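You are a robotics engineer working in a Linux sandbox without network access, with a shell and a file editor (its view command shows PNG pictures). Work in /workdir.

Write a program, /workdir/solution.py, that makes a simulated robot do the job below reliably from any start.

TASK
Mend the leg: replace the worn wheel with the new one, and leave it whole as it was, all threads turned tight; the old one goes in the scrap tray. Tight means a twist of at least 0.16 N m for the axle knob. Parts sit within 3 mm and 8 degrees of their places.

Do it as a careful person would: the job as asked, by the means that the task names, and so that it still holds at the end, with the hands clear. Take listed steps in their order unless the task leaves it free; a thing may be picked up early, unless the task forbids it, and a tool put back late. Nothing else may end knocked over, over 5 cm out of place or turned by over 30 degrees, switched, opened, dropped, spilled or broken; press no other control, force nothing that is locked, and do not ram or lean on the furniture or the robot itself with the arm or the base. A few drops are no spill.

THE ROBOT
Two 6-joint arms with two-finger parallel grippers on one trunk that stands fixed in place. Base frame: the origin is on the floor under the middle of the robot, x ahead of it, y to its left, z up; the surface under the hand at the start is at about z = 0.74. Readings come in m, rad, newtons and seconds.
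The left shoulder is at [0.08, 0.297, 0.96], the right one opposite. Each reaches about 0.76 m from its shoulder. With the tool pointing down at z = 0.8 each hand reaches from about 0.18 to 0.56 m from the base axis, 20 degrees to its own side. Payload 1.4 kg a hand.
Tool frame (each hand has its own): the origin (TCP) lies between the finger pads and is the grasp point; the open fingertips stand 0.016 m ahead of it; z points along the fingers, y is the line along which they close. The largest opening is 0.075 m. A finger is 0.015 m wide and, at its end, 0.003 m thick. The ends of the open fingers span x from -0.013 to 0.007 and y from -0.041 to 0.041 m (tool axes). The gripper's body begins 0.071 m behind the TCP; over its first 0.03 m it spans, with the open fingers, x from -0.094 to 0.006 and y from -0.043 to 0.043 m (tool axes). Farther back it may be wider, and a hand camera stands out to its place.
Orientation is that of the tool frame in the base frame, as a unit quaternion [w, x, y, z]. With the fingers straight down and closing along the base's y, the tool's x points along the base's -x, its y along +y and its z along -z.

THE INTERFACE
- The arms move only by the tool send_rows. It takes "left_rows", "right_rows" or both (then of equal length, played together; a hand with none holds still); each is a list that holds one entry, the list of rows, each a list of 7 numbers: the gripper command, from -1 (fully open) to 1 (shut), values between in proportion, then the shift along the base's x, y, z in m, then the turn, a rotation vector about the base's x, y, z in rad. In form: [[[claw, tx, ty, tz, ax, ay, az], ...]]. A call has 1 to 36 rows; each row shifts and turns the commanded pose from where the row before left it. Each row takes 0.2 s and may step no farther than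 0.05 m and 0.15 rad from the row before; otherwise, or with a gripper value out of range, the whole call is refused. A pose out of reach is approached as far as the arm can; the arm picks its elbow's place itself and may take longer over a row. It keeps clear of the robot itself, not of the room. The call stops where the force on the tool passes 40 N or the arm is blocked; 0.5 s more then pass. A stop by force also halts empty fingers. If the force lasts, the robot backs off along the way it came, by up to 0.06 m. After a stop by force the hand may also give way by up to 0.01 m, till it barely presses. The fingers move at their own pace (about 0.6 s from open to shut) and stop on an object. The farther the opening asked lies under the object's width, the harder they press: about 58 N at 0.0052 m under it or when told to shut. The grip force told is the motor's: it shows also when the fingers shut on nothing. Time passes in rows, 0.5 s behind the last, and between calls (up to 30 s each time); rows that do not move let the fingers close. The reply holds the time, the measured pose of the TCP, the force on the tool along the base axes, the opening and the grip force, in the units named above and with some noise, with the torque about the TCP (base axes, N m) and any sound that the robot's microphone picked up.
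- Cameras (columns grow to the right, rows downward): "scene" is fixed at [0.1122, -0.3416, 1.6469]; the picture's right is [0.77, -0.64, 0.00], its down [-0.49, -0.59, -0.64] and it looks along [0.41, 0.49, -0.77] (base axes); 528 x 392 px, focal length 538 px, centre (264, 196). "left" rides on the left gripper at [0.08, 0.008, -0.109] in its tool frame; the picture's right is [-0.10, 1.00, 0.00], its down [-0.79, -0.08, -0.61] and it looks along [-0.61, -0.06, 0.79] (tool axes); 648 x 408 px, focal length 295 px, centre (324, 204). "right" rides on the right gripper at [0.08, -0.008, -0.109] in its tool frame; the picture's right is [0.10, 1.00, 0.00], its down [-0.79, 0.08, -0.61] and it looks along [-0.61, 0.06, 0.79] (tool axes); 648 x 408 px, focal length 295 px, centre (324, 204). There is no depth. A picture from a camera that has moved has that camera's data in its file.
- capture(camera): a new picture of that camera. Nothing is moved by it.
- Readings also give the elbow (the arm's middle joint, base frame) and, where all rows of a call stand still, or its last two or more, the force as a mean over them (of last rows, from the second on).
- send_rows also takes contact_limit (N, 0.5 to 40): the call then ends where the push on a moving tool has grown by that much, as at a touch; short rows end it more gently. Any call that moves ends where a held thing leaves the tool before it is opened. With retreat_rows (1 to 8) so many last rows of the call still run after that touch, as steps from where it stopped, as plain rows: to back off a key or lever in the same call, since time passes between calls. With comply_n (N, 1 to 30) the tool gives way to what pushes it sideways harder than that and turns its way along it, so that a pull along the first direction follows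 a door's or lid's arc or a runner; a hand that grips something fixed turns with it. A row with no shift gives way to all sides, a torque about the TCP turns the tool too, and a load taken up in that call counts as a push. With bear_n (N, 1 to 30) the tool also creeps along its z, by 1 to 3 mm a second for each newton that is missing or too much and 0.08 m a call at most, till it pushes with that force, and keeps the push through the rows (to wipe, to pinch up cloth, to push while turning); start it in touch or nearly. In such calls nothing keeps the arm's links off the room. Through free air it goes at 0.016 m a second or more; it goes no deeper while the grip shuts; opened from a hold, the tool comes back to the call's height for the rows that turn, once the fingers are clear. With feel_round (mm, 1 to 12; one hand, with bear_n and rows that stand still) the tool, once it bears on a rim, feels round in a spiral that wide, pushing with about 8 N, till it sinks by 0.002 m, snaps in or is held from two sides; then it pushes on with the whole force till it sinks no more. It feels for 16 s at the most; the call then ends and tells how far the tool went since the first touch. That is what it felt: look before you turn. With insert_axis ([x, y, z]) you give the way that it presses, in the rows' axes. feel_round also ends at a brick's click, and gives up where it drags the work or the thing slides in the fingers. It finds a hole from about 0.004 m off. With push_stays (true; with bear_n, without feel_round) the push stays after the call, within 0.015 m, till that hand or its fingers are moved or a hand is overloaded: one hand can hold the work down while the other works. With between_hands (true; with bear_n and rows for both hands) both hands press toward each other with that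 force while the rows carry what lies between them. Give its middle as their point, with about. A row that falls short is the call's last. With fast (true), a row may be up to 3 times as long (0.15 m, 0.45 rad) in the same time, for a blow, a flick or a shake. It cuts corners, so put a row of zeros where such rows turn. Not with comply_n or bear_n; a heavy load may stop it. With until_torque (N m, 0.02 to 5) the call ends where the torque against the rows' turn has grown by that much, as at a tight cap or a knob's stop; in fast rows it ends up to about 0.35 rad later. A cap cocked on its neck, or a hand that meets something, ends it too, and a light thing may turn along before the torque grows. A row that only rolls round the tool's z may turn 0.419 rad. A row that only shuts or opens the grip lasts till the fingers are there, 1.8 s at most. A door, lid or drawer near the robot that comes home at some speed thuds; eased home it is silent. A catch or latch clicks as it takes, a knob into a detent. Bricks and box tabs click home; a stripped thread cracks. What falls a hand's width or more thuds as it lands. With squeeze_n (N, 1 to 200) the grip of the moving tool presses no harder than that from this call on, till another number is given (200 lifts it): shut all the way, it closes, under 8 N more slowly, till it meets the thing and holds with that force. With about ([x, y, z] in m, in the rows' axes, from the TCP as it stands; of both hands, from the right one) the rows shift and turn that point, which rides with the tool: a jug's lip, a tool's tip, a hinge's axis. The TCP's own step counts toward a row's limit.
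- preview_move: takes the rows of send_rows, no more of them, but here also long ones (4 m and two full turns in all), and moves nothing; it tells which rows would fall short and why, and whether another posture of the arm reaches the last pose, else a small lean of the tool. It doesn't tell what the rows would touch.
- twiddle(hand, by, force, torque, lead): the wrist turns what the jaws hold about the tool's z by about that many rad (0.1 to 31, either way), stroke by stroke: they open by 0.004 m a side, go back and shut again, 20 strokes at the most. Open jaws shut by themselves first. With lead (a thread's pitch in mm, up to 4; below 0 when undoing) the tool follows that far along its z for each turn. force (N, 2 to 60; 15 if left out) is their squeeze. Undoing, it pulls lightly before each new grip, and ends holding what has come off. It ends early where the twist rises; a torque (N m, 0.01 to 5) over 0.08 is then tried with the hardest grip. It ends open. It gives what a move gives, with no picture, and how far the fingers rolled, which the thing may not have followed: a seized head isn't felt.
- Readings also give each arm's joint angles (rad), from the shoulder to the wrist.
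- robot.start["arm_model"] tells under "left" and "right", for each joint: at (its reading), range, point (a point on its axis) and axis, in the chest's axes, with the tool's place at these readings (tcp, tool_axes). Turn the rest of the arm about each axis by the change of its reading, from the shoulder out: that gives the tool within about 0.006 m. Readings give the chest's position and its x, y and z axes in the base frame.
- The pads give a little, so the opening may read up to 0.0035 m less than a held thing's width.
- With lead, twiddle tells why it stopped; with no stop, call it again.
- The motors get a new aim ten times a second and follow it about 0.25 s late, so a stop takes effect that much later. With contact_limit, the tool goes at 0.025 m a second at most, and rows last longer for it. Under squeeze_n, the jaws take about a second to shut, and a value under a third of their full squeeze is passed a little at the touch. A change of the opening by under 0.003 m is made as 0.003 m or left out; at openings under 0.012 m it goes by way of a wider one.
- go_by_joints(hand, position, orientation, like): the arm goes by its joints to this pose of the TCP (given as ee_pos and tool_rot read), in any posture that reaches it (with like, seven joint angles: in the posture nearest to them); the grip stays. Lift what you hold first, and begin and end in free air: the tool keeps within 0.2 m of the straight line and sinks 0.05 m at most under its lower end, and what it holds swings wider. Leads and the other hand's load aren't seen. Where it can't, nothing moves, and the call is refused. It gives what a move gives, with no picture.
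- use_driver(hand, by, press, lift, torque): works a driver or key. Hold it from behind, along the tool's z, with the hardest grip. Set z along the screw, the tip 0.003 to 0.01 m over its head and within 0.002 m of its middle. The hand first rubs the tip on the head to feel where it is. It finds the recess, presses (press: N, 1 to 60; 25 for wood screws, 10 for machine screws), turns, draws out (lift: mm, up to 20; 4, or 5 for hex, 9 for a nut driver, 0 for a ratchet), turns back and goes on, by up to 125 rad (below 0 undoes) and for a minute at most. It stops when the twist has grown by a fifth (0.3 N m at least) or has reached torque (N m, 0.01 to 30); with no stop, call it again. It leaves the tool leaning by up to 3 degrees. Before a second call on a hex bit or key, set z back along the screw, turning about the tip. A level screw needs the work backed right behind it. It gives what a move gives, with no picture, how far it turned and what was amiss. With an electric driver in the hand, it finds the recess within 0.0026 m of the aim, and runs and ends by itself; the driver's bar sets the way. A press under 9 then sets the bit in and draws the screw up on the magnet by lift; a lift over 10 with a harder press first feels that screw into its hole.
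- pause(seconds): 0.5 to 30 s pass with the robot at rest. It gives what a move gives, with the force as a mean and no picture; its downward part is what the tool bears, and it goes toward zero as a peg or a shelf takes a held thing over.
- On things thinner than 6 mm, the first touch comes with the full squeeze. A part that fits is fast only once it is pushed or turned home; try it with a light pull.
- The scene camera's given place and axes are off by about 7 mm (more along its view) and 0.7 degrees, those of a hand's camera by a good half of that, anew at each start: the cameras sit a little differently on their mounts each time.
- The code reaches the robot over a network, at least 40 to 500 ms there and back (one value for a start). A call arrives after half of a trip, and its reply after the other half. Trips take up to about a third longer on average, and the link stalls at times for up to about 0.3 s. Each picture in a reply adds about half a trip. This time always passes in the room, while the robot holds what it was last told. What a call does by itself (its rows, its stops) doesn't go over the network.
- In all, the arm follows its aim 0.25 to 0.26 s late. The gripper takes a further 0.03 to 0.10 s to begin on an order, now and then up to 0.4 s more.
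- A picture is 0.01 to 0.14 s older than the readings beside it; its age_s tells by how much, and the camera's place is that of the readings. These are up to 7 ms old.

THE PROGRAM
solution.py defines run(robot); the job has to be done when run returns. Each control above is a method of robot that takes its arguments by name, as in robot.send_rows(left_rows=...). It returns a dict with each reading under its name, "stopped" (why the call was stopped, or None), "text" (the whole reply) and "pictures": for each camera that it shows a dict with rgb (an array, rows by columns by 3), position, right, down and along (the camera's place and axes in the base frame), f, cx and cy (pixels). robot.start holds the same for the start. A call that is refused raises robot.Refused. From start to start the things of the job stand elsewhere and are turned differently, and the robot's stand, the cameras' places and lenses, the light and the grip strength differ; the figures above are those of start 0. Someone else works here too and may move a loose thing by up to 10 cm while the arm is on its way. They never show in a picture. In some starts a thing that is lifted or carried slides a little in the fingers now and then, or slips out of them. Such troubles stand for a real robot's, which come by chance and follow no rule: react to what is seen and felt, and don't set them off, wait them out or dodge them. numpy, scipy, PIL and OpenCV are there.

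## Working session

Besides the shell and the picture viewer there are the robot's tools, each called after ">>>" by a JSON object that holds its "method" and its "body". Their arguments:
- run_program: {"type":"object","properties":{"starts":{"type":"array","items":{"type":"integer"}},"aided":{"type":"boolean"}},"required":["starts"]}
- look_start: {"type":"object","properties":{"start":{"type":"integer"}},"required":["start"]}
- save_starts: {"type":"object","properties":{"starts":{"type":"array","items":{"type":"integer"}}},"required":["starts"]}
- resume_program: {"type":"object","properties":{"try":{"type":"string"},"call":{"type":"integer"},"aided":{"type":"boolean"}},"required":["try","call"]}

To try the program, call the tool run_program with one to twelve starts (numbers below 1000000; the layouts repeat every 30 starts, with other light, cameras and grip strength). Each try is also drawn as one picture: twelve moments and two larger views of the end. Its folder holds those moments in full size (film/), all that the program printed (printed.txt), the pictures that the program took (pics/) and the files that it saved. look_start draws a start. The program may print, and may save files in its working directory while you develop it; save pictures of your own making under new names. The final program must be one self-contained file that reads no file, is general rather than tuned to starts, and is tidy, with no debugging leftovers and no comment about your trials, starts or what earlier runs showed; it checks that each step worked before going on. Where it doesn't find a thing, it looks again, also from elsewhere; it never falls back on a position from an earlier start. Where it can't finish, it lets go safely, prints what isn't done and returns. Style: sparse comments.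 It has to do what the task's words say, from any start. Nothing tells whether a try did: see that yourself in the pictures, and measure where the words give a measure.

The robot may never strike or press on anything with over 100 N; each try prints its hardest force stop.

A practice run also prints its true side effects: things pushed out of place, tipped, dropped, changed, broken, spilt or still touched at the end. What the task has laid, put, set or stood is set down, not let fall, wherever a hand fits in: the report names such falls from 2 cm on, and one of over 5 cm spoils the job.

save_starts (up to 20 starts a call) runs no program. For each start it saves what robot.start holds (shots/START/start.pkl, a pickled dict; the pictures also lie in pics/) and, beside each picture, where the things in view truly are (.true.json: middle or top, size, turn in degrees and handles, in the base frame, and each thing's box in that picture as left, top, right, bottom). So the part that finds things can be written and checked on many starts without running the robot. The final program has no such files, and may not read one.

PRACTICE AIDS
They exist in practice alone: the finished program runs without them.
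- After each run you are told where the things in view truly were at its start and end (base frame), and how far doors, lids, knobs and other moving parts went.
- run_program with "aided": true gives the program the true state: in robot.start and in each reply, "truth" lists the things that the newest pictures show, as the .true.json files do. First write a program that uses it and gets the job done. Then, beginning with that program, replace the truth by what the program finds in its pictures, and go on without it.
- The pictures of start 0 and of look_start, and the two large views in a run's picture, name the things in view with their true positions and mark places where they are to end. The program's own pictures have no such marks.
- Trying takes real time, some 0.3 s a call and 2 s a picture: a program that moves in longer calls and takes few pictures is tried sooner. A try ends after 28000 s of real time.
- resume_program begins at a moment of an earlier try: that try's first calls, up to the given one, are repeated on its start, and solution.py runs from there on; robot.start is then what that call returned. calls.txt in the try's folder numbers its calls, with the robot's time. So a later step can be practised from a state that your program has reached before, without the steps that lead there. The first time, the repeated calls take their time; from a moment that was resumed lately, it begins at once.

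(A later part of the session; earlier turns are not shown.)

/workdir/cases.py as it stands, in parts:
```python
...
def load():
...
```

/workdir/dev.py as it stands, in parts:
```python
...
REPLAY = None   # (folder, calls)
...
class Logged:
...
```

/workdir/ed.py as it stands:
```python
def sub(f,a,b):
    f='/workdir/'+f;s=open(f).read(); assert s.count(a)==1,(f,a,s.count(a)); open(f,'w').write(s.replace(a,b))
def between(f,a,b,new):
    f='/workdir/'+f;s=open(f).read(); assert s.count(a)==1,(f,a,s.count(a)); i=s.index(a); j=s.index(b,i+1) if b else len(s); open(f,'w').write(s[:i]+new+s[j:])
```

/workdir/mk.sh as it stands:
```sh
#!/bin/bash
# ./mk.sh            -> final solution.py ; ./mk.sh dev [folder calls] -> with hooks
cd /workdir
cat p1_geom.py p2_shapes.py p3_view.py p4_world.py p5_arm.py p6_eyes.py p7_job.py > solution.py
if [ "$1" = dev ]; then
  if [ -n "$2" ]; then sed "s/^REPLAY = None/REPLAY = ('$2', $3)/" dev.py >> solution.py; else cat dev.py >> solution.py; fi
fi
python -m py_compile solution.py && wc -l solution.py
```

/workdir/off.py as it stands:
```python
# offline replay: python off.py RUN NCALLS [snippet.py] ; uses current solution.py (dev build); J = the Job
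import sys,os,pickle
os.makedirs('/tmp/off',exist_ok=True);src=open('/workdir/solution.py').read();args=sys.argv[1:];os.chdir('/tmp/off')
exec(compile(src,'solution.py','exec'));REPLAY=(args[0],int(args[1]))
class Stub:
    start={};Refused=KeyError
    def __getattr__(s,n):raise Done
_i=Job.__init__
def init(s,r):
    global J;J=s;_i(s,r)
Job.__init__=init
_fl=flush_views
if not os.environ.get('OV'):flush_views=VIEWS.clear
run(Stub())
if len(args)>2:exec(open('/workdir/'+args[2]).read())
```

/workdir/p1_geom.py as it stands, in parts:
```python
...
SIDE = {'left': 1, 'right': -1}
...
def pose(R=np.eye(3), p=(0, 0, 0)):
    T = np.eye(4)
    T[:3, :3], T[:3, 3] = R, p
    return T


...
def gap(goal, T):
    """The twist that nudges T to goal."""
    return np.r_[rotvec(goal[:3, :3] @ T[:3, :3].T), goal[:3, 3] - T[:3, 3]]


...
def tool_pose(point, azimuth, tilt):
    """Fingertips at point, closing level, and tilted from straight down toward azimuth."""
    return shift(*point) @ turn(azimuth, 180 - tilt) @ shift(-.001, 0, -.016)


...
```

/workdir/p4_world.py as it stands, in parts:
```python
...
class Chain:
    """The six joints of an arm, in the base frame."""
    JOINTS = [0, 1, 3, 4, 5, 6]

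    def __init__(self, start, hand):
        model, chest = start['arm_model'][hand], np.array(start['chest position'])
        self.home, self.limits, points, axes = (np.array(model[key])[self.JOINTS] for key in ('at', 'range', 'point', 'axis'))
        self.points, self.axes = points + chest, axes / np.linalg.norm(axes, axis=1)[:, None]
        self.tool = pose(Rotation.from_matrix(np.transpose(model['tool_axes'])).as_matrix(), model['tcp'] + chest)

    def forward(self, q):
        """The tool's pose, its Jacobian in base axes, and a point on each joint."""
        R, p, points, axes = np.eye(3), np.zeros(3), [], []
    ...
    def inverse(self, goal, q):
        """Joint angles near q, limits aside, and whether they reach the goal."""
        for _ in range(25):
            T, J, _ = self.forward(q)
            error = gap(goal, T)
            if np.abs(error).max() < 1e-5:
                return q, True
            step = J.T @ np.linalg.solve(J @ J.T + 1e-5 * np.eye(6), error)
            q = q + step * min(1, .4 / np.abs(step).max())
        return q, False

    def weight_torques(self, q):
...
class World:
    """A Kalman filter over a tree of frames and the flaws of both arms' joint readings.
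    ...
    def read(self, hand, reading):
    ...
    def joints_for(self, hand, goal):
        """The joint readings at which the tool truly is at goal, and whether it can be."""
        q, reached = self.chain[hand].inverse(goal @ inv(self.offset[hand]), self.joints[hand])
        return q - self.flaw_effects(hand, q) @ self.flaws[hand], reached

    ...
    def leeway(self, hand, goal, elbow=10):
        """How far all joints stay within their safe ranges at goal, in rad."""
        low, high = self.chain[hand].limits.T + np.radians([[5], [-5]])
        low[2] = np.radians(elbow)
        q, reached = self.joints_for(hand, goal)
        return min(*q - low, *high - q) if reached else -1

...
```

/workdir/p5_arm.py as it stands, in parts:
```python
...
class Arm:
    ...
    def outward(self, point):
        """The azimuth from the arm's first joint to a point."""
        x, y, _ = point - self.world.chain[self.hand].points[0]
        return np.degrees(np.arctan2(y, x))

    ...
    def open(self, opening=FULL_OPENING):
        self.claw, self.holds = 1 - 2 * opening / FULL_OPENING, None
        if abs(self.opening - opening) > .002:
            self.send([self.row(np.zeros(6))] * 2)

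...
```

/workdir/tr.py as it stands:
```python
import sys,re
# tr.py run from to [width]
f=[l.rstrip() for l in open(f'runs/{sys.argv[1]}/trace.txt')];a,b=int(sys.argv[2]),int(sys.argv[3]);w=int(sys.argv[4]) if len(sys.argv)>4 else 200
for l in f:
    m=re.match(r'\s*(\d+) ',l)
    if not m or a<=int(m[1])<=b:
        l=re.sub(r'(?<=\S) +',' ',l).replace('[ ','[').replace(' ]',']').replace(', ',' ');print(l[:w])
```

```bash
cd /workdir && python tr.py 030_start102 0 135 190 | grep -v "twist\|clasp" | head -150
```

```text
  0 survey
  0 withdraw left 0
  1 l t2 n7 at [295.6 251.3 1017.5] az-9.8 lag [-1.2 1.1 1.8] [0.2 -0. 0.3] f [-0.2 -0.6 -0.1] [0.01 0.02 0.04] w75.2
  3 cal left True 0.83
  3 withdraw left
  3 withdraw right 0
  4 r t6 n8 at [297. -249.9 1015.4] az10.4 lag [0.2 0.2 -0.3] [-0.3 0.2 0.3] f [1.4 1.3 1.0] [-0.02 0.03 -0.01] w75.2
  6 cal right True 0.85
  6 withdraw right
  6 locate leg left right
  6 withdraw left 0
  7 MISS l leg
  7 see l leg 0.62/317 | true [516. 83. 803.] tilt 0 yaw -89.0 est [529.5 29.6 738.6] -86.5
  7 withdraw left
  8 l t13 n1 at [296.2 252.1 1016.5] az-9.6 lag [-0.9 0.8 1.] [-0.3 -0. 0.3] f [-1.6 1.1 -0.7] [0.02 -0.02 0.0] w75.2
  8 locate leg right left
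  8 withdraw right 0
  9 see r leg 0.61/231 innov [15.8 -11.2 3.] [-0.7 0.6 -3.8] | true [516. 83. 803.] tilt 0 yaw -89.0 est [518.8 16.1 738.9] -89.0
  9 withdraw right
 10 r t14 n1 at [296.6 -251. 1014.2] az9.9 lag [-0.3 -0.5 -1.5] [-0.1 0.2 -0.1] f [-0.5 0.5 0.0] [-0.04 0.01 0.02] w75.2
 10 locate new wheel left right
 10 withdraw left 0
 11 l t15 n1 at [296.4 251.3 1016.2] az-9.9 lag [-0.5 0.8 0.8] [0. 0. 0.1] f [-0.9 -0.9 -0.5] [0.0 0.0 -0.03] w75.2
 12 MISS l new wheel
 12 see l new wheel 0.78/248 | in leg [-310.9 -35.8 -0.] lean 0.0 yaw 89.1 | true [475. 324. 740.] tilt 0 yaw -98.0 est [478. 326.1 739.] 0.0
 12 withdraw left
 12 locate tray right left
 12 withdraw right 0
 13 MISS r tray
 13 see r tray 0.64/132 | true [511. -209. 754.] tilt 0 yaw -91.0 est [509.1 -211.5 739.1] -0.9
 13 withdraw right
 13 carry knob table
 13 -> knob 2 False left 28 36
 13 -> knob 2 False left 28 36
 13 withdraw right
 13 take left knob
 13 unscrew left
 13 grasp left knob
 13 approach left knob [-0.003 -0.006 0.022]
 14 l t20 n2 at [296.3 251.1 1015.8] az-10.3 lag [-0.6 0.6 0.8] [0. 0. -0.] f [-1.0 -0.6 -0.6] [-0.01 0.0 0.01] w52.0
 15 l t24 n15 at [511. 21.3 944.9] az-28.9 lag [-1.2 3.2 1.7] [0. 0. 0.4] f [-1.8 1.3 -0.2] [0.01 0.0 0.01] w52.0
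 17 see l leg 0.71/154 innov [-3.8 3.2 5.2] [-0.9 0.2 -0.2] | true [516. 83. 803.] tilt 0 yaw -89.0 est [523.6 12.5 739.8] -89.6
 17 see l knob 0.67/67 innov [-0.1 0.1 0.4] [-0.1 -0.1 -0.2] | in leg [-0. 0. 112.2] lean 0.0 yaw -0.2 | true [517. 16. 852.] tilt 0 yaw -89.0 est [524.1 12.3 852.] -89.9
 18 l t26 n1 at [514.3 14.6 907.2] az-30.2 lag [-3.3 0.2 2.8] [0.3 -0.3 -0.2] f [4.0 -3.5 0.0] [0.05 0.02 0.02] w52.0
 20 see l leg 0.67/191 innov [-0.9 -0.3 -0.1] [-0.4 0.1 0.] | true [516. 83. 803.] tilt 0 yaw -89.0 est [524.9 11.8 740.] -89.8
 20 see l knob 0.71/73 innov [-0.1 0.1 -0.1] [-0.1 -0. 0.1] | in leg [-0. 0. 112.1] lean 0.0 yaw -0.0 | true [517. 16. 852.] tilt 0 yaw -89.0 est [525.1 11.8 852.1] -89.8
 21 l t30 n1 at [517.6 13.7 878.2] az-30.1 lag [-1.4 -0.9 3.6] [-0.1 -0.4 -0.2] f [1.0 -0.3 0.1] [0.04 0.03 -0.01] w52.0 {'contact_limit': 9}
 23 see l leg 0.65/222 innov [0.7 -0.9 -0.4] [-0.3 0.1 -0.2] | true [516. 83. 803.] tilt 0 yaw -89.0 est [525.5 11.2 740.] -90.0
 23 see l knob 0.58/59 innov [0. -0. -0.] [0.1 0. -0.2] | in leg [-0. 0. 112.1] lean 0.0 yaw -0.1 | true [517. 16. 852.] tilt 0 yaw -89.0 est [525.6 11.2 852.1] -90.0
 24 l t34 n1 at [519.1 13.5 872.5] az-30.3 lag [-0.8 -0.9 -1.8] [0.2 0.4 -0.2] f [-0.1 -0.3 0.2] [0.04 -0.01 -0.02] w52.0
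 25 l t34 n1 at [520.5 13.2 873.6] az-29.8 lag [0.5 -1.2 -0.7] [0.2 0.3 0.3] f [-2.2 0.8 -1.5] [-0.02 -0.02 0.01] w52.0
 26 l t35 n1 at [519.4 15.3 870.7] az-29.8 lag [-0.4 0.8 -3.8] [0. -0. 0.2] f [1.2 -0.5 -0.9] [-0.01 0.01 0.05] w52.0
 26 approach left knob [-0.003 -0.006 0.022]
 27 l t37 n5 at [520.2 17.1 936.] az-29.7 lag [0.3 2.5 -8.2] [0.4 0.5 0.3] f [0.8 -0.4 -0.5] [-0.02 -0.01 0.01] w52.0
 29 see l leg 0.71/160 innov [0.9 1. 1.] [-0.1 0. -0.] | true [516. 83. 803.] tilt 0 yaw -89.0 est [526.6 10.1 740.5] -90.1
 29 see l knob 0.64/63 innov [-0.1 0. 0.2] [0. -0. -0.1] | in leg [-0. 0. 112.1] lean 0.0 yaw -0.1 | true [517. 16. 852.] tilt 0 yaw -89.0 est [526.8 10.1 852.7] -90.2
 30 l t40 n3 at [522.2 15.3 908.2] az-30.0 lag [0.8 1.8 2.9] [-0.1 -0.3 0.2] f [1.8 -0.9 1.1] [0.0 0.04 -0.02] w52.0
 32 see l leg 0.70/187 innov [-0.1 -0.9 -0.7] [-0.2 0.1 -0.1] | true [516. 83. 803.] tilt 0 yaw -89.0 est [526.9 9.8 740.7] -90.2
 32 see l knob 0.74/76 innov [-0. -0.1 -0.1] [-0.1 -0. 0.1] | in leg [-0. 0. 112.1] lean 0.0 yaw -0.1 | true [517. 16. 852.] tilt 0 yaw -89.0 est [527.1 9.8 852.9] -90.2
 33 l t44 n1 at [523.2 14.6 881.5] az-30.0 lag [1.7 1.2 6.1] [-0.1 -0.3 0.2] f [-0.4 1.0 1.0] [0.0 -0.01 -0.02] w52.0 {'contact_limit': 9}
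 35 see l leg 0.67/221 innov [0.2 -0.6 -0.2] [-0.2 0.1 -0.1] | true [516. 83. 803.] tilt 0 yaw -89.0 est [527.1 9.6 740.8] -90.2
 35 see l knob 0.63/65 innov [-0.1 -0. -0.] [0.1 0. 0.5] | in leg [-0. 0. 112.1] lean 0.0 yaw 0.0 | true [517. 16. 852.] tilt 0 yaw -89.0 est [527.2 9.6 852.9] -90.2
 36 l t47 n1 at [522.3 14.8 876.] az-30.0 lag [0.4 1.2 0.5] [0. -0.2 0.1] f [0.1 0.1 0.1] [-0.01 0.04 -0.01] w52.0
 37 l t48 n1 at [521.6 14.5 875.1] az-30.3 lag [-0. 1.4 -0.3] [0.1 0. -0.2] f [-1.6 0.4 0.0] [0.02 0.03 -0.02] w52.0
 38 l t49 n1 at [522.2 13.5 875.9] az-30.3 lag [0.4 0.1 0.5] [0. -0.1 -0.2] f [-2.7 2.9 -1.0] [0.0 -0.02 -0.02] w52.0
 39 l t51 n3 at [522.1 12.8 873.5] az-30.2 lag [0.2 -0.7 -1.9] [-0.1 0.2 -0.1] f [-0.8 1.0 -0.3] [-0.12 0.13 0.05] w30.8 {'squeeze_n': 30}
 40 l t53 n5 at [520.7 9.5 874.1] az2.8 lag [-0.6 0.2 0.3] [0.1 -0.4 -1.3] f [1.0 -0.8 -1.0] [0.28 0.11 -0.09] w30.0
 40 regrip left 1
 41 l t54 n2 at [520.4 9.4 873.6] az3.1 lag [-0.7 0.4 -0.2] [-0.2 -0.3 -0.9] f [0.1 -0.3 -0.9] [0.03 -0.01 -0.05] w48.0
 42 see l leg 0.63/279 innov [-1.3 1.2 0.4] [-0.1 0.3 0.2] | true [516. 83. 803.] tilt 0 yaw -89.0 est [528. 8.9 740.9] -90.3
 42 see l knob 0.70/64 innov [0. -0. 0.] [-0. 0.1 -6.4] | in leg [-0.1 0. 112.2] lean 0.0 yaw 27.6 | true [517. 16. 852.] tilt 0 yaw -63.0 est [528.1 9. 853.1] -62.6
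 43 l t57 n9 at [524.3 11.1 876.1] az-62.8 lag [-0.2 -1.8 0.4] [0.1 -0.1 -0.] f [3.4 -1.5 0.1] [-0.04 -0.01 0.05] w48.0
 44 l t58 n1 at [525.8 14.2 875.8] az-62.6 lag [0.7 -0.6 0.3] [-0.2 0.2 0.] f [0.3 0.2 -0.1] [0.0 0.0 -0.01] w48.0
 45 l t59 n3 at [525.7 14.8 873.1] az-62.7 lag [0.5 -0.1 -2.3] [0.1 0.3 -0.1] f [-2.0 0.6 0.0] [0.02 -0.1 0.0] w32.0 {'squeeze_n': 55}
 46 l t62 n9 at [522.3 9.2 873.4] az2.9 lag [-0.3 -1.5 -0.2] [0.1 -0.4 -1.4] f [-3.2 0.6 -0.7] [0.41 0.0 -0.03] w32.0
 46 regrip left 1
 47 l t63 n2 at [521.5 9.3 872.7] az3.6 lag [-0.9 -1. -0.9] [-0.2 -0.2 -0.6] f [-0.7 0.4 0.6] [0.04 -0.02 0.01] w48.0
 48 see l leg 0.62/271 innov [-0.5 1.2 -0.1] [-0.1 0.2 0.2] | true [516. 83. 803.] tilt 0 yaw -89.0 est [528.5 8.4 740.8] -90.3
 48 see l knob 0.62/65 innov [0. -0.1 -0.] [0. 0.1 -1.9] | in leg [-0. -0.1 112.4] lean 0.0 yaw 91.6 | true [517. 16. 852.] tilt 0 yaw 2.0 est [528.6 8.4 853.3] 1.3
 49 l t66 n9 at [525. 14.3 873.6] az-58.9 lag [0.2 2.1 -2.] [-0. 0.3 -0.] f [-5.0 3.1 -0.9] [-0.02 -0.04 0.04] w48.0
 50 l t67 n1 at [525.3 13.8 874.5] az-58.8 lag [-0. -0.5 -1.2] [-0. 0.2 -0.1] f [-0.2 -1.1 -0.9] [-0.01 0.0 0.02] w48.0
 51 l t68 n3 at [525.3 13.8 874.4] az-58.7 lag [0.1 -0.4 -1.4] [-0.1 -0. -0.] f [1.2 0.8 0.2] [-0.13 0.18 -0.01] w30.8 {'squeeze_n': 55}
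 52 l t70 n8 at [523.1 8.6 874.7] az2.9 lag [-0.1 -0.9 -0.1] [0.1 -0. -1.4] f [-2.0 1.3 0.0] [0.46 0.17 -0.1] w30.4
 52 regrip left 1
 53 l t72 n2 at [523.3 8.2 875.1] az4.0 lag [0.1 -1.2 0.4] [0.1 -0.2 -0.3] f [-1.3 0.8 -0.1] [0.01 0.02 -0.01] w47.6
 54 see l leg 0.64/282 innov [-0.6 1.2 -0.] [-0. 0.1 0.1] | true [516. 83. 803.] tilt 0 yaw -89.0 est [528.9 8.1 740.8] -90.3
 54 see l knob 0.58/65 innov [-0. -0. 0.] [0. -0. 0.7] | in leg [0. -0. 112.7] lean 0.0 yaw 153.8 | true [517. 16. 852.] tilt 0 yaw 64.0 est [528.9 8. 853.5] 63.5
 55 l t75 n8 at [524.8 10.8 878.6] az-56.5 lag [0.1 -0.8 2.5] [-0.3 -0.2 0.1] f [-3.5 1.5 -1.5] [-0.02 -0.02 0.02] w47.6
 56 l t75 n1 at [525.1 13.2 875.2] az-56.3 lag [-0.2 -0.3 -0.6] [0.1 0.1 0.2] f [-5.8 2.3 -1.3] [-0.01 -0.08 -0.01] w47.6
 57 l t77 n3 at [525.1 13. 875.5] az-56.6 lag [-0.2 -0.5 -0.2] [0.1 0.3 -0.1] f [-0.5 1.5 3.1] [-0.11 0.03 0.0] w30.0 {'squeeze_n': 55}
 58 l t79 n8 at [522.6 8.1 876.1] az3.3 lag [-1.2 -0.7 0.2] [0. 0.3 -1.] f [-1.2 0.1 0.2] [0.15 -0.12 0.0] w29.6
 58 regrip left 1
 59 l t80 n2 at [522.6 7.9 876.2] az3.9 lag [-1.2 -0.9 0.4] [0. 0.2 -0.4] f [-1.1 1.0 -0.5] [0.01 0.01 -0.03] w47.6
 60 see l leg 0.64/285 innov [-0.3 0.9 0.] [-0. 0.1 0.1] | true [516. 83. 803.] tilt 0 yaw -89.0 est [529.2 7.8 740.8] -90.3
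 60 see l knob 0.61/64 innov [0. 0. -0.] [0.1 -0. -5.1] | in leg [0.1 0. 112.9] lean 0.0 yaw -150.8 | true [517. 16. 854.] tilt 0 yaw 119.0 est [529.3 7.7 853.6] 118.9
 61 l t83 n9 at [524.3 11.9 874.6] az-61.1 lag [-1.1 0.4 -1.6] [-0. -0. 0.2] f [-3.4 1.8 -0.6] [-0.01 -0.03 0.01] w47.6
 62 l t84 n1 at [526.2 12.6 875.3] az-61.4 lag [0.1 -0.8 -0.6] [0.2 0.2 -0.3] f [-4.9 2.6 -0.8] [0.0 -0.05 0.05] w47.6
 63 l t86 n3 at [526.6 12.6 875.2] az-61.3 lag [0.4 -1.1 -0.8] [0.3 -0.1 -0.3] f [0.9 -0.5 1.2] [0.0 0.12 -0.02] w32.0 {'squeeze_n': 55}
 64 l t88 n9 at [523.9 7.5 875.8] az3.1 lag [-0.6 -1.2 0.3] [0.1 0.3 -1.1] f [-2.4 2.5 -1.5] [0.24 0.13 -0.07] w32.0
 64 regrip left 1
 65 l t89 n2 at [523.9 7.4 876.] az3.1 lag [-0.6 -1.3 0.5] [0.1 0.3 -1.1] f [-0.4 -0.1 -0.2] [-0.02 -0.01 -0.03] w48.0
 66 see l leg 0.63/282 innov [-0.2 0.8 0.2] [-0.1 0.1 0.1] | true [516. 83. 803.] tilt 0 yaw -89.0 est [529.4 7.6 740.7] -90.4
 66 see l knob 0.60/64 innov [0. -0. -0.] [-0. -0. -1.1] | in leg [0. 0. 113.1] lean 0.0 yaw -87.3 | true [517. 16. 854.] tilt 0 yaw -177.0 est [529.5 7.5 853.8] -177.7
 67 l t92 n9 at [526.7 10.5 877.9] az-58.0 lag [1.2 -0.7 1.7] [0.2 0.2 -0.1] f [-1.5 1.3 0.3] [0.02 0.01 0.05] w48.0
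 68 l t93 n1 at [526.4 12.5 876.] az-58.0 lag [0.4 -0.5 -0.1] [0.3 0.3 -0.3] f [3.0 -1.5 0.9] [0.01 0.05 0.01] w48.0
 69 l t95 n3 at [525.8 12.3 874.] az-57.9 lag [-0.2 -0.7 -2.2] [0. 0.3 -0.2] f [0.8 -0.3 1.1] [-0.03 0.09 0.01] w30.8 {'squeeze_n': 55}
 70 l t97 n8 at [523.4 6.6 874.7] az3.2 lag [-1.1 -1.4 0.4] [0.3 -0.1 -1.1] f [3.1 -2.4 2.1] [0.2 0.17 -0.1] w30.4
 70 regrip left 1
 71 l t98 n2 at [523.9 6.5 874.1] az3.3 lag [-0.2 -0.9 -0.2] [0. -0. -0.8] f [-1.2 1.4 -0.7] [0.06 0.01 -0.03] w48.4
 72 see l leg 0.63/273 innov [0.2 0.4 0.1] [-0. 0. 0.] | true [516. 83. 803.] tilt 0 yaw -89.0 est [529.5 7.4 740.7] -90.4
 72 see l knob 0.61/67 innov [0.1 0. 0.] [-0. 0.1 1.6] | in leg [-0. 0. 113.3] lean 0.0 yaw -24.8 | true [517. 16. 854.] tilt 0 yaw -114.0 est [529.7 7.4 854.] -115.2
 73 l t101 n8 at [525.4 11.9 876.4] az-55.4 lag [0.1 0.2 -0.3] [-0.3 0. -0.1] f [-2.2 0.9 0.4] [-0.01 0.01 0.0] w48.4
 74 l t102 n3 at [525.8 11.7 876.3] az-55.4 lag [0.4 -0.1 -0.3] [-0.2 -0. -0.1] f [1.1 -0.3 1.5] [0.04 0.02 0.01] w30.4 {'squeeze_n': 55}
 75 l t105 n8 at [523.5 7.6 877.1] az3.4 lag [-1.3 -0.1 0.3] [-0.3 0.1 -0.8] f [2.6 -3.4 0.1] [0.17 0.05 -0.1] w30.0
 75 regrip left 1
 76 l t106 n2 at [523.3 7.3 875.] az3.3 lag [-1.4 -0.4 -1.8] [-0.4 0.1 -0.9] f [-0.9 -0.1 0.0] [-0.04 0.02 -0.04] w47.6
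 77 see l leg 0.64/284 innov [-0.5 0.7 0.1] [-0. 0.1 0.1] | true [516. 83. 803.] tilt 0 yaw -89.0 est [529.6 7.3 740.7] -90.4
 77 see l knob 0.61/65 innov [-0.1 -0. 0.1] [0.1 0.1 -4.9] | in leg [-0. -0. 113.5] lean 0.0 yaw 29.5 | true [517. 16. 854.] tilt 0 yaw -60.0 est [529.7 7.3 854.2] -60.9
 78 l t109 n9 at [524.5 11.7 876.1] az-61.1 lag [-1.4 0.4 -0.6] [0.3 -0.2 -0.1] f [-3.0 1.0 -0.2] [0.01 -0.01 0.0] w47.6
 79 l t110 n1 at [526.4 12.2 876.5] az-61.0 lag [-0.1 -0.9 -0.1] [-0. 0.2 -0.1] f [-3.3 1.6 -0.7] [0.0 -0.01 0.02] w47.6
 80 l t111 n3 at [526.6 12.4 876.3] az-60.9 lag [0.1 -0.7 -0.3] [-0.1 0.2 -0.] f [1.3 -0.8 0.7] [-0.01 0.1 0.01] w32.0 {'squeeze_n': 55}
 81 l t114 n9 at [523.7 7.4 876.1] az3.1 lag [-0.9 -0.8 -0.6] [0.1 -0.1 -1.2] f [-5.5 3.4 -0.3] [0.27 -0.16 -0.07] w32.0
 81 regrip left 1
 82 l t115 n2 at [523.7 7.5 876.5] az3.3 lag [-0.9 -0.7 -0.2] [0.1 -0.1 -0.9] f [1.6 -1.2 -0.4] [0.01 0.02 -0.06] w48.0
 83 see l leg 0.64/281 innov [-0.5 0.4 -0.2] [-0. 0. 0.1] | true [516. 83. 803.] tilt 0 yaw -89.0 est [529.6 7.3 740.7] -90.4
 83 see l knob 0.60/65 innov [-0. 0. 0.] [0. 0. -1.1] | in leg [-0. -0. 113.7] lean 0.0 yaw 92.5 | true [517. 16. 854.] tilt 0 yaw 3.0 est [529.7 7.3 854.4] 2.2
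 84 l t118 n9 at [526.5 10.4 878.4] az-58.0 lag [0.9 -1. 1.4] [-0.3 -0.3 -0.] f [2.5 -1.7 -0.1] [0.02 -0.02 0.07] w48.0
 85 l t119 n1 at [527. 11.8 875.2] az-57.8 lag [0.8 -1.1 -1.4] [0.2 0.5 0.] f [-4.3 2.2 -0.1] [-0.04 -0.04 0.04] w48.0
 86 l t120 n1 at [524.2 12.6 872.3] az-57.9 lag [-2.1 -0.6 -4.4] [0.2 0.5 -0.1] f [5.5 -2.4 0.7] [0.0 0.02 -0.01] w48.0
 87 l t121 n1 at [525.1 13.9 873.6] az-57.9 lag [-0.9 1.4 -3.1] [0.2 0.5 -0.] f [-1.2 -0.4 -0.6] [0.0 -0.04 0.01] w48.0
 87 grasp left knob
 87 approach left knob [-0.003 0.006 0.022]
 88 l t122 n2 at [524.9 13.9 875.5] az-57.9 lag [-1.1 1.3 -1.4] [0. 0.1 -0.] f [-1.2 -0.1 -0.7] [-0.02 0.0 0.02] w52.0
 89 l t124 n7 at [525.7 13.5 944.7] az-58.0 lag [-0.4 0.6 -2.2] [0. 0.1 -0.2] f [3.8 -2.8 1.1] [0.0 0.06 0.03] w52.0
 91 see l leg 0.72/163 innov [3.2 2.1 2.] [-0.1 -0.2 1.] | true [516. 83. 803.] tilt 0 yaw -89.0 est [530.3 6.6 741.6] -90.3
 91 see l knob 0.68/69 innov [0.2 0.1 0.4] [-0. 0.2 0.5] | in leg [-0. -0. 113.8] lean 0.0 yaw 92.7 | true [517. 16. 854.] tilt 0 yaw 3.0 est [530.6 6.3 855.4] 2.3
 92 l t128 n4 at [524.5 15.3 906.5] az-57.8 lag [-3. 3.9 -1.7] [0.5 0.4 -0.1] f [-4.6 2.5 -1.5] [-0.03 -0.02 -0.02] w52.0
 94 see l leg 0.72/195 innov [-0.7 -1.4 -0.8] [-0.3 0. 0.4] | true [516. 83. 803.] tilt 0 yaw -89.0 est [531. 6.1 741.7] -90.5
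 94 see l knob 0.75/79 innov [0. 0.1 -0.1] [0. 0.1 0.1] | in leg [-0. -0. 113.7] lean 0.0 yaw 92.7 | true [517. 16. 854.] tilt 0 yaw 3.0 est [531.1 6. 855.5] 2.3
 95 l t132 n2 at [528.7 14.1 882.4] az-57.7 lag [1.1 2.5 4.3] [-0.1 -0.6 -0.] f [0.3 -0.1 0.5] [0.02 0.0 -0.01] w52.0 {'contact_limit': 9}
 97 see l leg 0.61/200 innov [-0.1 -0.7 -0.5] [-0.2 0. -0.3] | true [516. 83. 803.] tilt 0 yaw -89.0 est [531.1 5.9 741.9] -90.5
 97 see l knob 0.65/73 innov [0.1 0.1 -0.1] [0. 0. 0.] | in leg [-0. -0. 113.7] lean 0.0 yaw 92.7 | true [517. 16. 854.] tilt 0 yaw 3.0 est [531.3 5.8 855.6] 2.2
 98 l t135 n1 at [528.1 12.6 876.9] az-57.8 lag [0.3 0.9 -1.1] [-0.2 0.2 -0.] f [-0.9 1.4 -0.6] [-0.02 0.0 0.01] w52.0
 99 l t136 n1 at [527.7 12.5 875.8] az-57.8 lag [-0.2 0.7 -2.2] [-0.1 0.1 -0.1] f [1.4 -0.5 0.3] [0.04 -0.05 -0.01] w52.0
100 l t136 n1 at [527.5 12.7 876.5] az-57.9 lag [-0.1 1.4 -1.4] [-0.1 0.3 -0.1] f [-5.1 2.7 -0.6] [0.03 0.0 0.01] w52.0
101 l t138 n3 at [527.3 12.2 878.5] az-57.8 lag [-0.6 0.3 0.6] [0. 0.1 -0.] f [0.6 0.5 0.8] [-0.04 -0.06 -0.06] w30.8 {'squeeze_n': 30}
102 l t140 n8 at [522.5 4.4 879.] az3.2 lag [-1.4 -1.5 0.6] [0.1 0.4 -0.8] f [-3.4 1.2 -0.4] [0.02 0.01 -0.09] w30.4
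102 regrip left 1
103 l t142 n2 at [523.6 4.4 879.3] az3.9 lag [-0.1 -1.1 0.8] [-0.2 0.3 -0.1] f [-0.5 0.3 -0.8] [-0.01 -0.02 -0.05] w48.0
104 see l leg 0.64/286 innov [0.3 0. 0.1] [0. 0.1 -0.1] | true [516. 83. 803.] tilt 0 yaw -89.0 est [531.2 5.9 741.9] -90.5
```

```bash
cd /workdir && python tr.py 030_start102 296 372 200 | grep -v "twist\|clasp" | cut -c1-185 | head -90
```

```text
296 l t420 n9 at [522.7 7.7 886.] az3.0 lag [-0.5 -0.7 -0.2] [-0. -0.2 -1.2] f [-0.3 -0.8 1.1] [0.29 0.07 -0.06] w32.0
297 l t421 n4 at [522.5 6.5 886.5] az2.7 lag [-0.1 -1.1 -11.4] [0.2 0.6 -0.3] f [-3.9 2.3 -4.9] [0.09 -0.03 -0.05] w32.0
298 l t422 n1 at [522.2 7.4 886.1] az2.5 lag [-0.4 -0.2 -0.1] [-0.1 -0.1 -0.5] f [0.9 -0.7 1.6] [0.14 0.13 -0.02] w32.0
298 regrip left 1
299 l t423 n2 at [522.6 7.5 886.4] az2.5 lag [0.1 0. 0.2] [-0.1 -0.1 -0.5] f [-0.2 -0.6 0.9] [-0.03 0.01 0.04] w47.6
300 see l leg 0.65/290 innov [-0.4 0.1 -0.5] [0.1 -0. 0.1] | true [516. 83. 803.] tilt 0 yaw -89.0 est [528.4 7.6 744.1] -90.4
300 see l knob 0.59/65 innov [0. -0. 0.] [0. -0. -1.5] | in leg [-0. -0. 119.3] lean 0.0 yaw -87.8 | true [517. 16. 860.] tilt 0 yaw -178.0 est [528.6 7.4 863.4] -178.3
301 l t426 n8 at [525.5 11.4 885.6] az-58.5 lag [0.9 -0.6 -0.1] [-0.1 -0.3 -0.1] f [-2.0 1.0 0.0] [0.02 -0.05 0.0] w47.6
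302 l t427 n3 at [525.5 11.4 885.3] az-58.4 lag [0.9 -0.6 -0.4] [-0.2 -0.3 0.] f [0.6 0.3 0.5] [-0.11 0.15 -0.04] w30.8 {'squeeze_n': 55}
303 l t430 n8 at [524.1 7.4 885.5] az3.2 lag [-0.3 -0.9 -0.1] [0.1 0.1 -0.9] f [-4.9 3.6 -0.9] [0.22 0.04 -0.07] w30.8
304 l t431 n5 at [523.5 6.1 886.3] az3.3 lag [-0.5 -1.2 -11.1] [0.1 0.3 0.1] f [-5.8 4.6 -3.4] [-0.03 -0.04 -0.05] w30.4
305 l t432 n1 at [523. 6.7 886.] az3.1 lag [-1. -0.7 0.3] [-0.1 -0.3 -0.1] f [0.6 -1.1 1.7] [0.18 0.11 -0.02] w30.4
305 regrip left 1
306 l t433 n2 at [523.3 6.9 886.1] az3.1 lag [-0.7 -0.3 0.4] [-0.1 -0.3 -0.1] f [0.2 -0.5 1.0] [0.0 0.02 0.03] w48.4
307 see l leg 0.65/292 innov [0. 0.1 -0.6] [0. -0. -0.] | true [516. 83. 803.] tilt 0 yaw -89.0 est [528.4 7.6 744.1] -90.4
307 see l knob 0.57/64 innov [-0. -0. 0.] [-0. 0.1 1.3] | in leg [0. -0. 119.5] lean 0.0 yaw -25.1 | true [517. 16. 860.] tilt 0 yaw -114.0 est [528.7 7.4 863.6] -115.6
308 l t436 n8 at [525.6 11.2 886.9] az-55.7 lag [1.4 -0.5 1.1] [-0.3 -0.3 0.] f [-4.8 3.1 -0.9] [-0.01 -0.05 0.0] w48.4
309 l t438 n3 at [525.5 11.3 886.7] az-55.6 lag [1.3 -0.4 0.9] [-0.3 -0.1 0.2] f [-0.6 -0.1 -0.3] [0.05 -0.01 0.04] w30.4 {'squeeze_n': 55}
310 l t440 n8 at [525.3 6.9 888.1] az3.8 lag [0.8 -1.5 0.9] [-0.8 -0.2 -0.4] f [3.8 -2.8 0.3] [0.02 0.07 -0.02] w29.6
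311 l t442 n5 at [525.4 7.2 894.3] az3.8 lag [0.3 0.6 -5.7] [-0. 0.2 0.1] f [5.1 -4.1 0.1] [0.01 0.05 0.03] w29.6
311 draw_up left
312 l t443 n2 at [523.9 8.3 906.2] az3.7 lag [-1.4 1.2 -9.9] [0.5 0.6 -0.1] f [-0.6 -0.3 -0.3] [-0.02 -0.02 0.02] w29.6 {'contact_limit': 10}
314 see l leg 0.65/290 innov [0.9 0.9 0.] [0.1 -0. -0.] | true [516. 83. 803.] tilt 0 yaw -89.0 est [528.4 7.6 744.2] -90.4
314 see l knob 0.57/56 innov [-1. -0.5 0.3] [-0.6 0.2 -1.7] | in leg [-2.1 -2.2 137.9] lean 0.8 yaw 32.6 inhand [8.3 0.3 22.9] | true [515. 18. 879.] tilt 1 yaw -60.0 est [526.6 9.5 882
314 set_down left
314 free_spot left []
314 put_down left
314 sink [0.523 0.009 0.74]
315 l t460 n1 at [522.9 9.3 909.4] az3.9 lag [-0.4 0.3 7.1] [0.1 0.2 0.1] f [1.7 -0.7 0.4] [0.0 0.02 -0.03] w29.6
316 l t461 n1 at [523.2 8.5 905.8] az3.8 lag [-0.2 -0.8 7.5] [-0. 0.1 -0.] f [4.5 -2.5 0.7] [0.05 0.05 0.0] w29.6
317 l t461 n1 at [523.7 9.3 902.9] az3.9 lag [0.6 0.6 8.6] [0.1 0.1 0.1] f [-2.0 1.4 -0.5] [-0.02 0.05 0.07] w29.6
318 l t462 n1 at [524.2 8.8 898.9] az3.9 lag [0.8 -0.4 8.6] [-0. -0.2 0.] f [-0.9 -0.2 0.4] [0.03 -0.01 -0.02] w29.6
319 l t463 n1 at [523.7 9.3 894.5] az3.9 lag [0.4 0.3 8.2] [0.1 0. 0.1] f [-0.3 -0.4 0.8] [-0.01 0.02 0.02] w29.6
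320 l t464 n1 at [524.2 8.3 892.3] az3.9 lag [0.8 -0.9 9.9] [-0.3 -0.3 0.1] f [-3.6 2.2 -1.3] [0.0 -0.01 0.0] w29.6
321 l t465 n1 at [524.8 7.9 889.9] az3.9 lag [1.4 -1.3 11.5] [-0.3 -0.4 0.1] f [-0.3 -0.2 0.9] [0.02 0.03 0.02] w29.6
322 l t466 n1 at [524.8 7.7 887.4] az3.6 lag [1.6 -1.2 12.9] [-0.5 -0.4 -0.2] f [-1.7 1.1 1.5] [0.07 0.0 -0.01] w29.6
323 l t466 n1 at [524.7 7.9 887.5] az3.6 lag [1.5 -1.2 16.9] [-0.6 -0.7 -0.2] f [0.3 -3.0 3.4] [0.08 0.02 0.04] w29.6
324 l t467 n1 at [524.6 8. 887.] az3.6 lag [1.4 -1.1 20.4] [-0.6 -0.7 -0.2] f [0.6 -1.1 5.7] [0.01 -0.03 0.05] w29.6
325 l t468 n1 at [524.8 7.8 887.3] az3.6 lag [1.6 -1.3 13.7] [-0.6 -0.7 -0.2] f [-2.2 0.6 0.9] [0.0 -0.04 0.02] w29.6
325 let_go left knob
326 l t469 n2 at [525.2 8.8 884.3] az3.6 lag [2.2 0.1 10.6] [-0.7 -0.8 -0.1] f [0.4 0.0 1.0] [0.02 -0.02 0.02] w51.6
327 l t471 n5 at [523.9 9.7 935.1] az3.4 lag [-1.4 1.7 1.] [0.6 1.2 -0.1] f [3.6 -3.4 -0.1] [0.02 0.02 -0.01] w51.6
327 refind left knob
328 l t472 n2 at [528.2 6.3 948.3] az3.5 lag [2.9 -2.1 13.4] [-0.9 -1. -0.] f [0.6 -1.5 0.5] [0.0 -0.02 -0.02] w74.8
329 l t473 n1 at [525.7 7.5 948.7] az3.6 lag [-2.8 1.4 0.5] [0.6 0.9 0.1] f [2.1 -0.7 -0.5] [0.03 0.01 -0.01] w74.8
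329 withdraw right
330 r t474 n1 at [297.2 -252.5 1016.2] az9.3 lag [0.1 -1.1 0.5] [-0.2 0.2 -0.5] f [1.7 0.1 1.2] [-0.01 0.0 -0.01] w75.2
330 watch left
332 MISS l knob 0.15/16 innov [2.8 -0.5 -11.5] [0. -0. 7.2]
332 inspect left knob [0.527 0.01 0.911]
332 locate knob left right {'closely': True}
332 withdraw left 0
333 l t481 n20 at [296. 251.5 1018.2] az-9.8 lag [-0.9 1.2 2.8] [0.4 0.8 0.3] f [-0.8 -0.1 -1.7] [-0.02 -0.01 0.0] w74.8
335 MISS l knob
335 MISS l knob 0.48/26
335 withdraw left
335 withdraw right 0
336 MISS r knob
336 MISS r knob 0.60/25
336 withdraw right
336 withdraw left 1
337 l t501 n8 at [301.2 153.7 983.5] az30.4 lag [1.1 3.1 7.4] [0. -0.4 0.2] f [0.9 -0.3 0.6] [0.01 0.0 -0.02] w74.8
339 MISS l knob
339 see l knob 0.66/48 | in leg [0.4 1. 112.9] lean 1.5 yaw 88.5 | true [517. 16. 860.] tilt 0 yaw -62.0 est [529.7 7. 857.1] -1.9
339 inspect left knob [0.53 0.007 0.857]
339 withdraw left
340 l t517 n8 at [298.7 251.3 1019.3] az-9.8 lag [2. 1.5 3.7] [0.3 0.2 0.4] f [-0.1 -0.6 0.9] [0.02 -0.03 -0.01] w74.8
340 withdraw right 1
341 r t520 n8 at [299. -152.2 977.1] az-29.8 lag [-0.7 -2.3 1.] [-0. -0.1 0.3] f [0.5 0.6 -0.4] [0.01 0.02 0.01] w75.2
343 MISS r knob
343 see r knob 0.60/29 | in leg [182.7 -99.3 2.7] lean 53.9 yaw 93.8 | true [517. 16. 860.] tilt 0 yaw -62.0 est [427.8 -174.4 747.] 3.3
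343 inspect right knob [0.428 -0.174 0.747]
345 r t533 n10 at [406.8 -181.2 918.2] az19.1 lag [0.6 0.1 0.2] [0. 0.1 0.2] f [-2.6 -2.2 -0.8] [0.04 0.01 -0.01] w75.2
347 MISS r knob 0.57/37
347 withdraw right
348 r t544 n9 at [298.6 -248.2 1016.] az10.1 lag [1.7 2.3 0.3] [-0.1 0.4 0.1] f [0.0 0.1 -0.9] [0.03 0.04 0.02] w75.2
348 withdraw left 2
349 l t546 n8 at [349.5 350. 980.] az-44.7 lag [-0.2 -0.2 4.] [-0.1 0.1 0.3] f [-1.1 -0.7 -0.1] [-0.01 0.02 0.0] w74.8
351 MISS l knob
351 MISS l knob 0.42/28
351 withdraw left
352 l t558 n8 at [299.5 251.8 1018.4] az-10.0 lag [2.5 0.4 2.5] [-0.6 -0.2 -0.1] f [0.4 0.6 0.5] [-0.01 -0.03 -0.02] w74.8
352 withdraw right 2
353 r t560 n8 at [349. -348.9 976.8] az45.2 lag [-0.7 1.3 0.7] [-0.1 -0. 0.2] f [-1.1 0.0 -1.8] [0.0 0.04 0.01] w75.2
355 MISS r knob
355 MISS r knob 0.37/19
355 withdraw right
356 r t572 n7 at [298. -251.6 1015.8] az9.8 lag [1. -0.4 0.] [-0. -0. -0.1] f [1.8 -0.9 1.4] [0.01 0.03 0.04] w75.2
356 withdraw left 3
357 l t575 n11 at [400.9 151. 980.4] az45.0 lag [1.2 1.3 4.3] [0.1 -0.4 0.] f [-1.2 -0.4 -0.3] [-0.04 0.0 -0.01] w74.8
```

```bash
cd /workdir && python - <<'EOF'
import pickle,numpy as np
np.set_printoptions(suppress=True,precision=0,linewidth=200)
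L=pickle.load(open('runs/030_start102/log.pkl','rb'))['log']
for i,(n,k,r) in enumerate(L):
    if i>=300 and n=='send_rows' and 'left_rows' in k: print(i+1,np.degrees(r['left_joint angles']),np.round(1e3*np.array(r['left_ee_pos'])))
EOF
```

```text
301 [ 30.  53.   0.  51.  56.  80. -24.] [516.  29. 876.]
302 [ 30.  53.   0.  51.  56.  80. -24.] [516.  29. 876.]
303 [ 35.  56.   0.  46.  60. 111.  36.] [515.  25. 879.]
304 [ 35.  57.   0.  44.  62. 111.  36.] [515.  24. 880.]
305 [ 35.  56.   0.  46.  60. 111.  36.] [514.  24. 879.]
306 [ 35.  56.   0.  46.  60. 111.  36.] [514.  25. 879.]
308 [ 30.  53.   0.  52.  55.  82. -21.] [516.  29. 877.]
309 [ 30.  53.   0.  51.  55.  81. -21.] [516.  29. 877.]
310 [ 35.  56.   0.  46.  60. 110.  36.] [516.  24. 881.]
311 [ 34.  56.   0.  44.  62. 110.  37.] [517.  25. 887.]
312 [ 34.  57.   0.  39.  66. 110.  37.] [515.  26. 899.]
315 [ 34.  57.   0.  38.  67. 110.  37.] [514.  26. 902.]
316 [ 35.  57.   0.  39.  66. 110.  37.] [515.  26. 899.]
317 [ 34.  57.   0.  41.  65. 110.  37.] [515.  27. 896.]
318 [ 34.  56.   0.  42.  64. 110.  37.] [516.  26. 892.]
319 [ 34.  56.   0.  43.  63. 110.  37.] [515.  27. 888.]
320 [ 34.  56.   0.  44.  62. 110.  37.] [516.  26. 885.]
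321 [ 34.  56.   0.  45.  61. 110.  37.] [516.  25. 883.]
322 [ 34.  56.   0.  46.  60. 110.  36.] [516.  25. 880.]
323 [ 34.  55.   0.  47.  59. 110.  36.] [516.  25. 880.]
324 [ 34.  55.   0.  47.  59. 110.  36.] [516.  25. 880.]
325 [ 34.  55.   0.  47.  59. 110.  36.] [516.  25. 880.]
326 [ 34.  55.   0.  48.  58. 110.  36.] [517.  27. 877.]
327 [ 34.  61.   0.  23.  77. 109.  36.] [516.  28. 928.]
328 [ 34.  60.   0.  25.  75. 109.  36.] [520.  25. 940.]
329 [ 34.  62.   0.  19.  80. 109.  36.] [517.  26. 941.]
333 [ 12.  -7.   0. 102.  77.  94.   3.] [ 283.  264. 1018.]
337 [26.  6.  0. 97. 79. 98. 58.] [292. 169. 982.]
340 [ 12.  -7.   0. 102.  77.  94.   3.] [ 286.  264. 1019.]
349 [ -6.  10.   0.  94.  79.  89. -49.] [332. 358. 982.]
352 [ 11.  -8.   0. 102.  76.  93.   3.] [ 286.  263. 1018.]
357 [20. 26.  0. 73. 84. 98. 66.] [390. 165. 977.]
360 [ 12.  -8.   0. 102.  76.  94.   3.] [ 285.  263. 1019.]
369 [ 11.  -8.   0. 102.  76.  94.   3.] [ 284.  264. 1019.]
476 [ 11.  -8.   0. 102.  77.  94.   3.] [ 284.  265. 1019.]
```

```bash
cd /workdir && cat > sj.py <<'EOF'
print(np.degrees(J.world.joints['left']),np.degrees(J.world.flaws['left']),np.degrees(J.world.chain['left'].limits.T))
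a=J.arms['left'];print(J.world.offset['left'],a.holds)
for p in [(.36,.25,.76),(.36,.25,.95),(.475,.324,.78),(.475,.324,.93)]:
    for t in (8,28):
        g=tool_pose(p,a.outward(p),t);q,ok=J.world.joints_for('left',g);print(p,t,np.degrees(q),ok,J.world.leeway('left',g))
EOF
python off.py 030_start102 313 sj.py
```

```text
calls 313 pics 61 misses 3
[ 34.5  81.6 -11.4  92.1 109.8  36.5] [ 0.1 -1.  -1.8 -3.7 -3.4 -1.5  0.1  0.1 -0.1  0.4 -0.1] [[-148.  -88.    2.  -88.    2. -118.]
 [ 173.  118.  175.   88.  178.  118.]]
[[ 1.  0.  0. -0.]
 [-0.  1.  0. -0.]
 [-0. -0.  1. -0.]
 [ 0.  0.  0.  1.]] knob
(0.36, 0.25, 0.76) 8 [  9.4 131.5 -93.9 140.   93.4   1.5] True -1.8141097508462989
(0.36, 0.25, 0.76) 28 [   9.4  140.6 -116.9  134.2   93.4    1.5] True -2.2154192172179434
(0.36, 0.25, 0.95) 8 [  9.4  90.4 -68.1 155.4  93.4   1.5] True -1.3625095915030199
(0.36, 0.25, 0.95) 28 [  9.4  92.  -89.9 155.8  93.4   1.5] True -1.7431726179836546
(0.475, 0.324, 0.78) 8 [ -3.3 114.9 -58.9 121.1  93.4   1.5] True -1.201953616743748
(0.475, 0.324, 0.78) 28 [ -3.3 127.9 -87.6 117.1  93.4   1.5] True -1.7035401388848335
(0.475, 0.324, 0.93) 8 [ -3.3  85.5 -36.1 127.9  93.4   1.5] True -0.805087560488517
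(0.475, 0.324, 0.93) 28 [ -3.3  96.6 -69.  129.9  93.4   1.5] True -1.3784772936195935
```

```bash
cd /workdir && python - <<'EOF'
from ed import *
sub('p4_world.py','''    JOINTS = [0, 1, 3, 4, 5, 6]
''','''    JOINTS = [0, 1, 3, 4, 5, 6]
    STRAIGHT = .25  # the elbow's angle in rad when the arm is stretched; past it lies the mirrored posture
''')
sub('p4_world.py','''            q = q + step * min(1, .4 / np.abs(step).max())
''','''            q = q + step * min(1, .4 / np.abs(step).max())
            q[2] = max(q[2], self.STRAIGHT)
''')
EOF
./mk.sh dev
cat > sj.py <<'EOF'
for h in SIDE:
    c=J.world.chain[h];u,f=c.points[2]-c.points[1],c.points[3]-c.points[2]
    print(h,c.home[2]-np.arccos(u@f/np.linalg.norm(u)/np.linalg.norm(f)))
W=World(Logged(Stub()).start);worst=0;low=9
for i,(n,k,r) in enumerate(pickle.load(open(f'/workdir/runs/{REPLAY[0]}/log.pkl','rb'))['log']):
    if n=='send_rows':
        for h in SIDE:
            w,x,y,z=r[h+'_tool_rot'];T=pose(Rotation.from_quat([x,y,z,w]).as_matrix(),r[h+'_ee_pos']);W.read(h,T)
            q=np.array(r[h+'_joint angles'])[Chain.JOINTS];e=np.degrees(np.abs(q-W.joints[h]).max())
            if e>2 or q[2]<.45: print(i+1,h,np.degrees(q),np.degrees(W.joints[h]),1e3*gap(T,W.chain[h].forward(W.joints[h])[0])[3:])
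EOF
python off.py 030_start102 5 sj.py
```

```text
1605 solution.py
calls 5 pics 1 misses 0
left 0.23992296570178784
right 0.24045645413433525
202 left [ 29.7  62.4  15.   79.9  81.4 -21.9] [ 29.7  63.1  14.3  80.6  81.5 -21.9] [ 1.2 -0.7  2.8]
327 left [  34.1   61.5   23.5   77.4  109.4   36.3] [  34.1   61.6   23.4   77.4  109.4   36.1] [ 0. -0.  0.]
328 left [  34.2   59.6   24.8   75.4  109.4   36.3] [  34.2   59.8   24.4   75.6  109.4   36.3] [ 0. -0.  0.]
329 left [  34.2   62.4   18.9   79.6  109.3   36.3] [  34.2   63.2   17.2   80.5  109.4   36.4] [ 0. -0.  0.]
330 left [  34.2   60.2   23.1   77.2  109.3   36.3] [  34.2   59.9   23.9   76.7  109.3   36.3] [ 0. -0.  0.]
```

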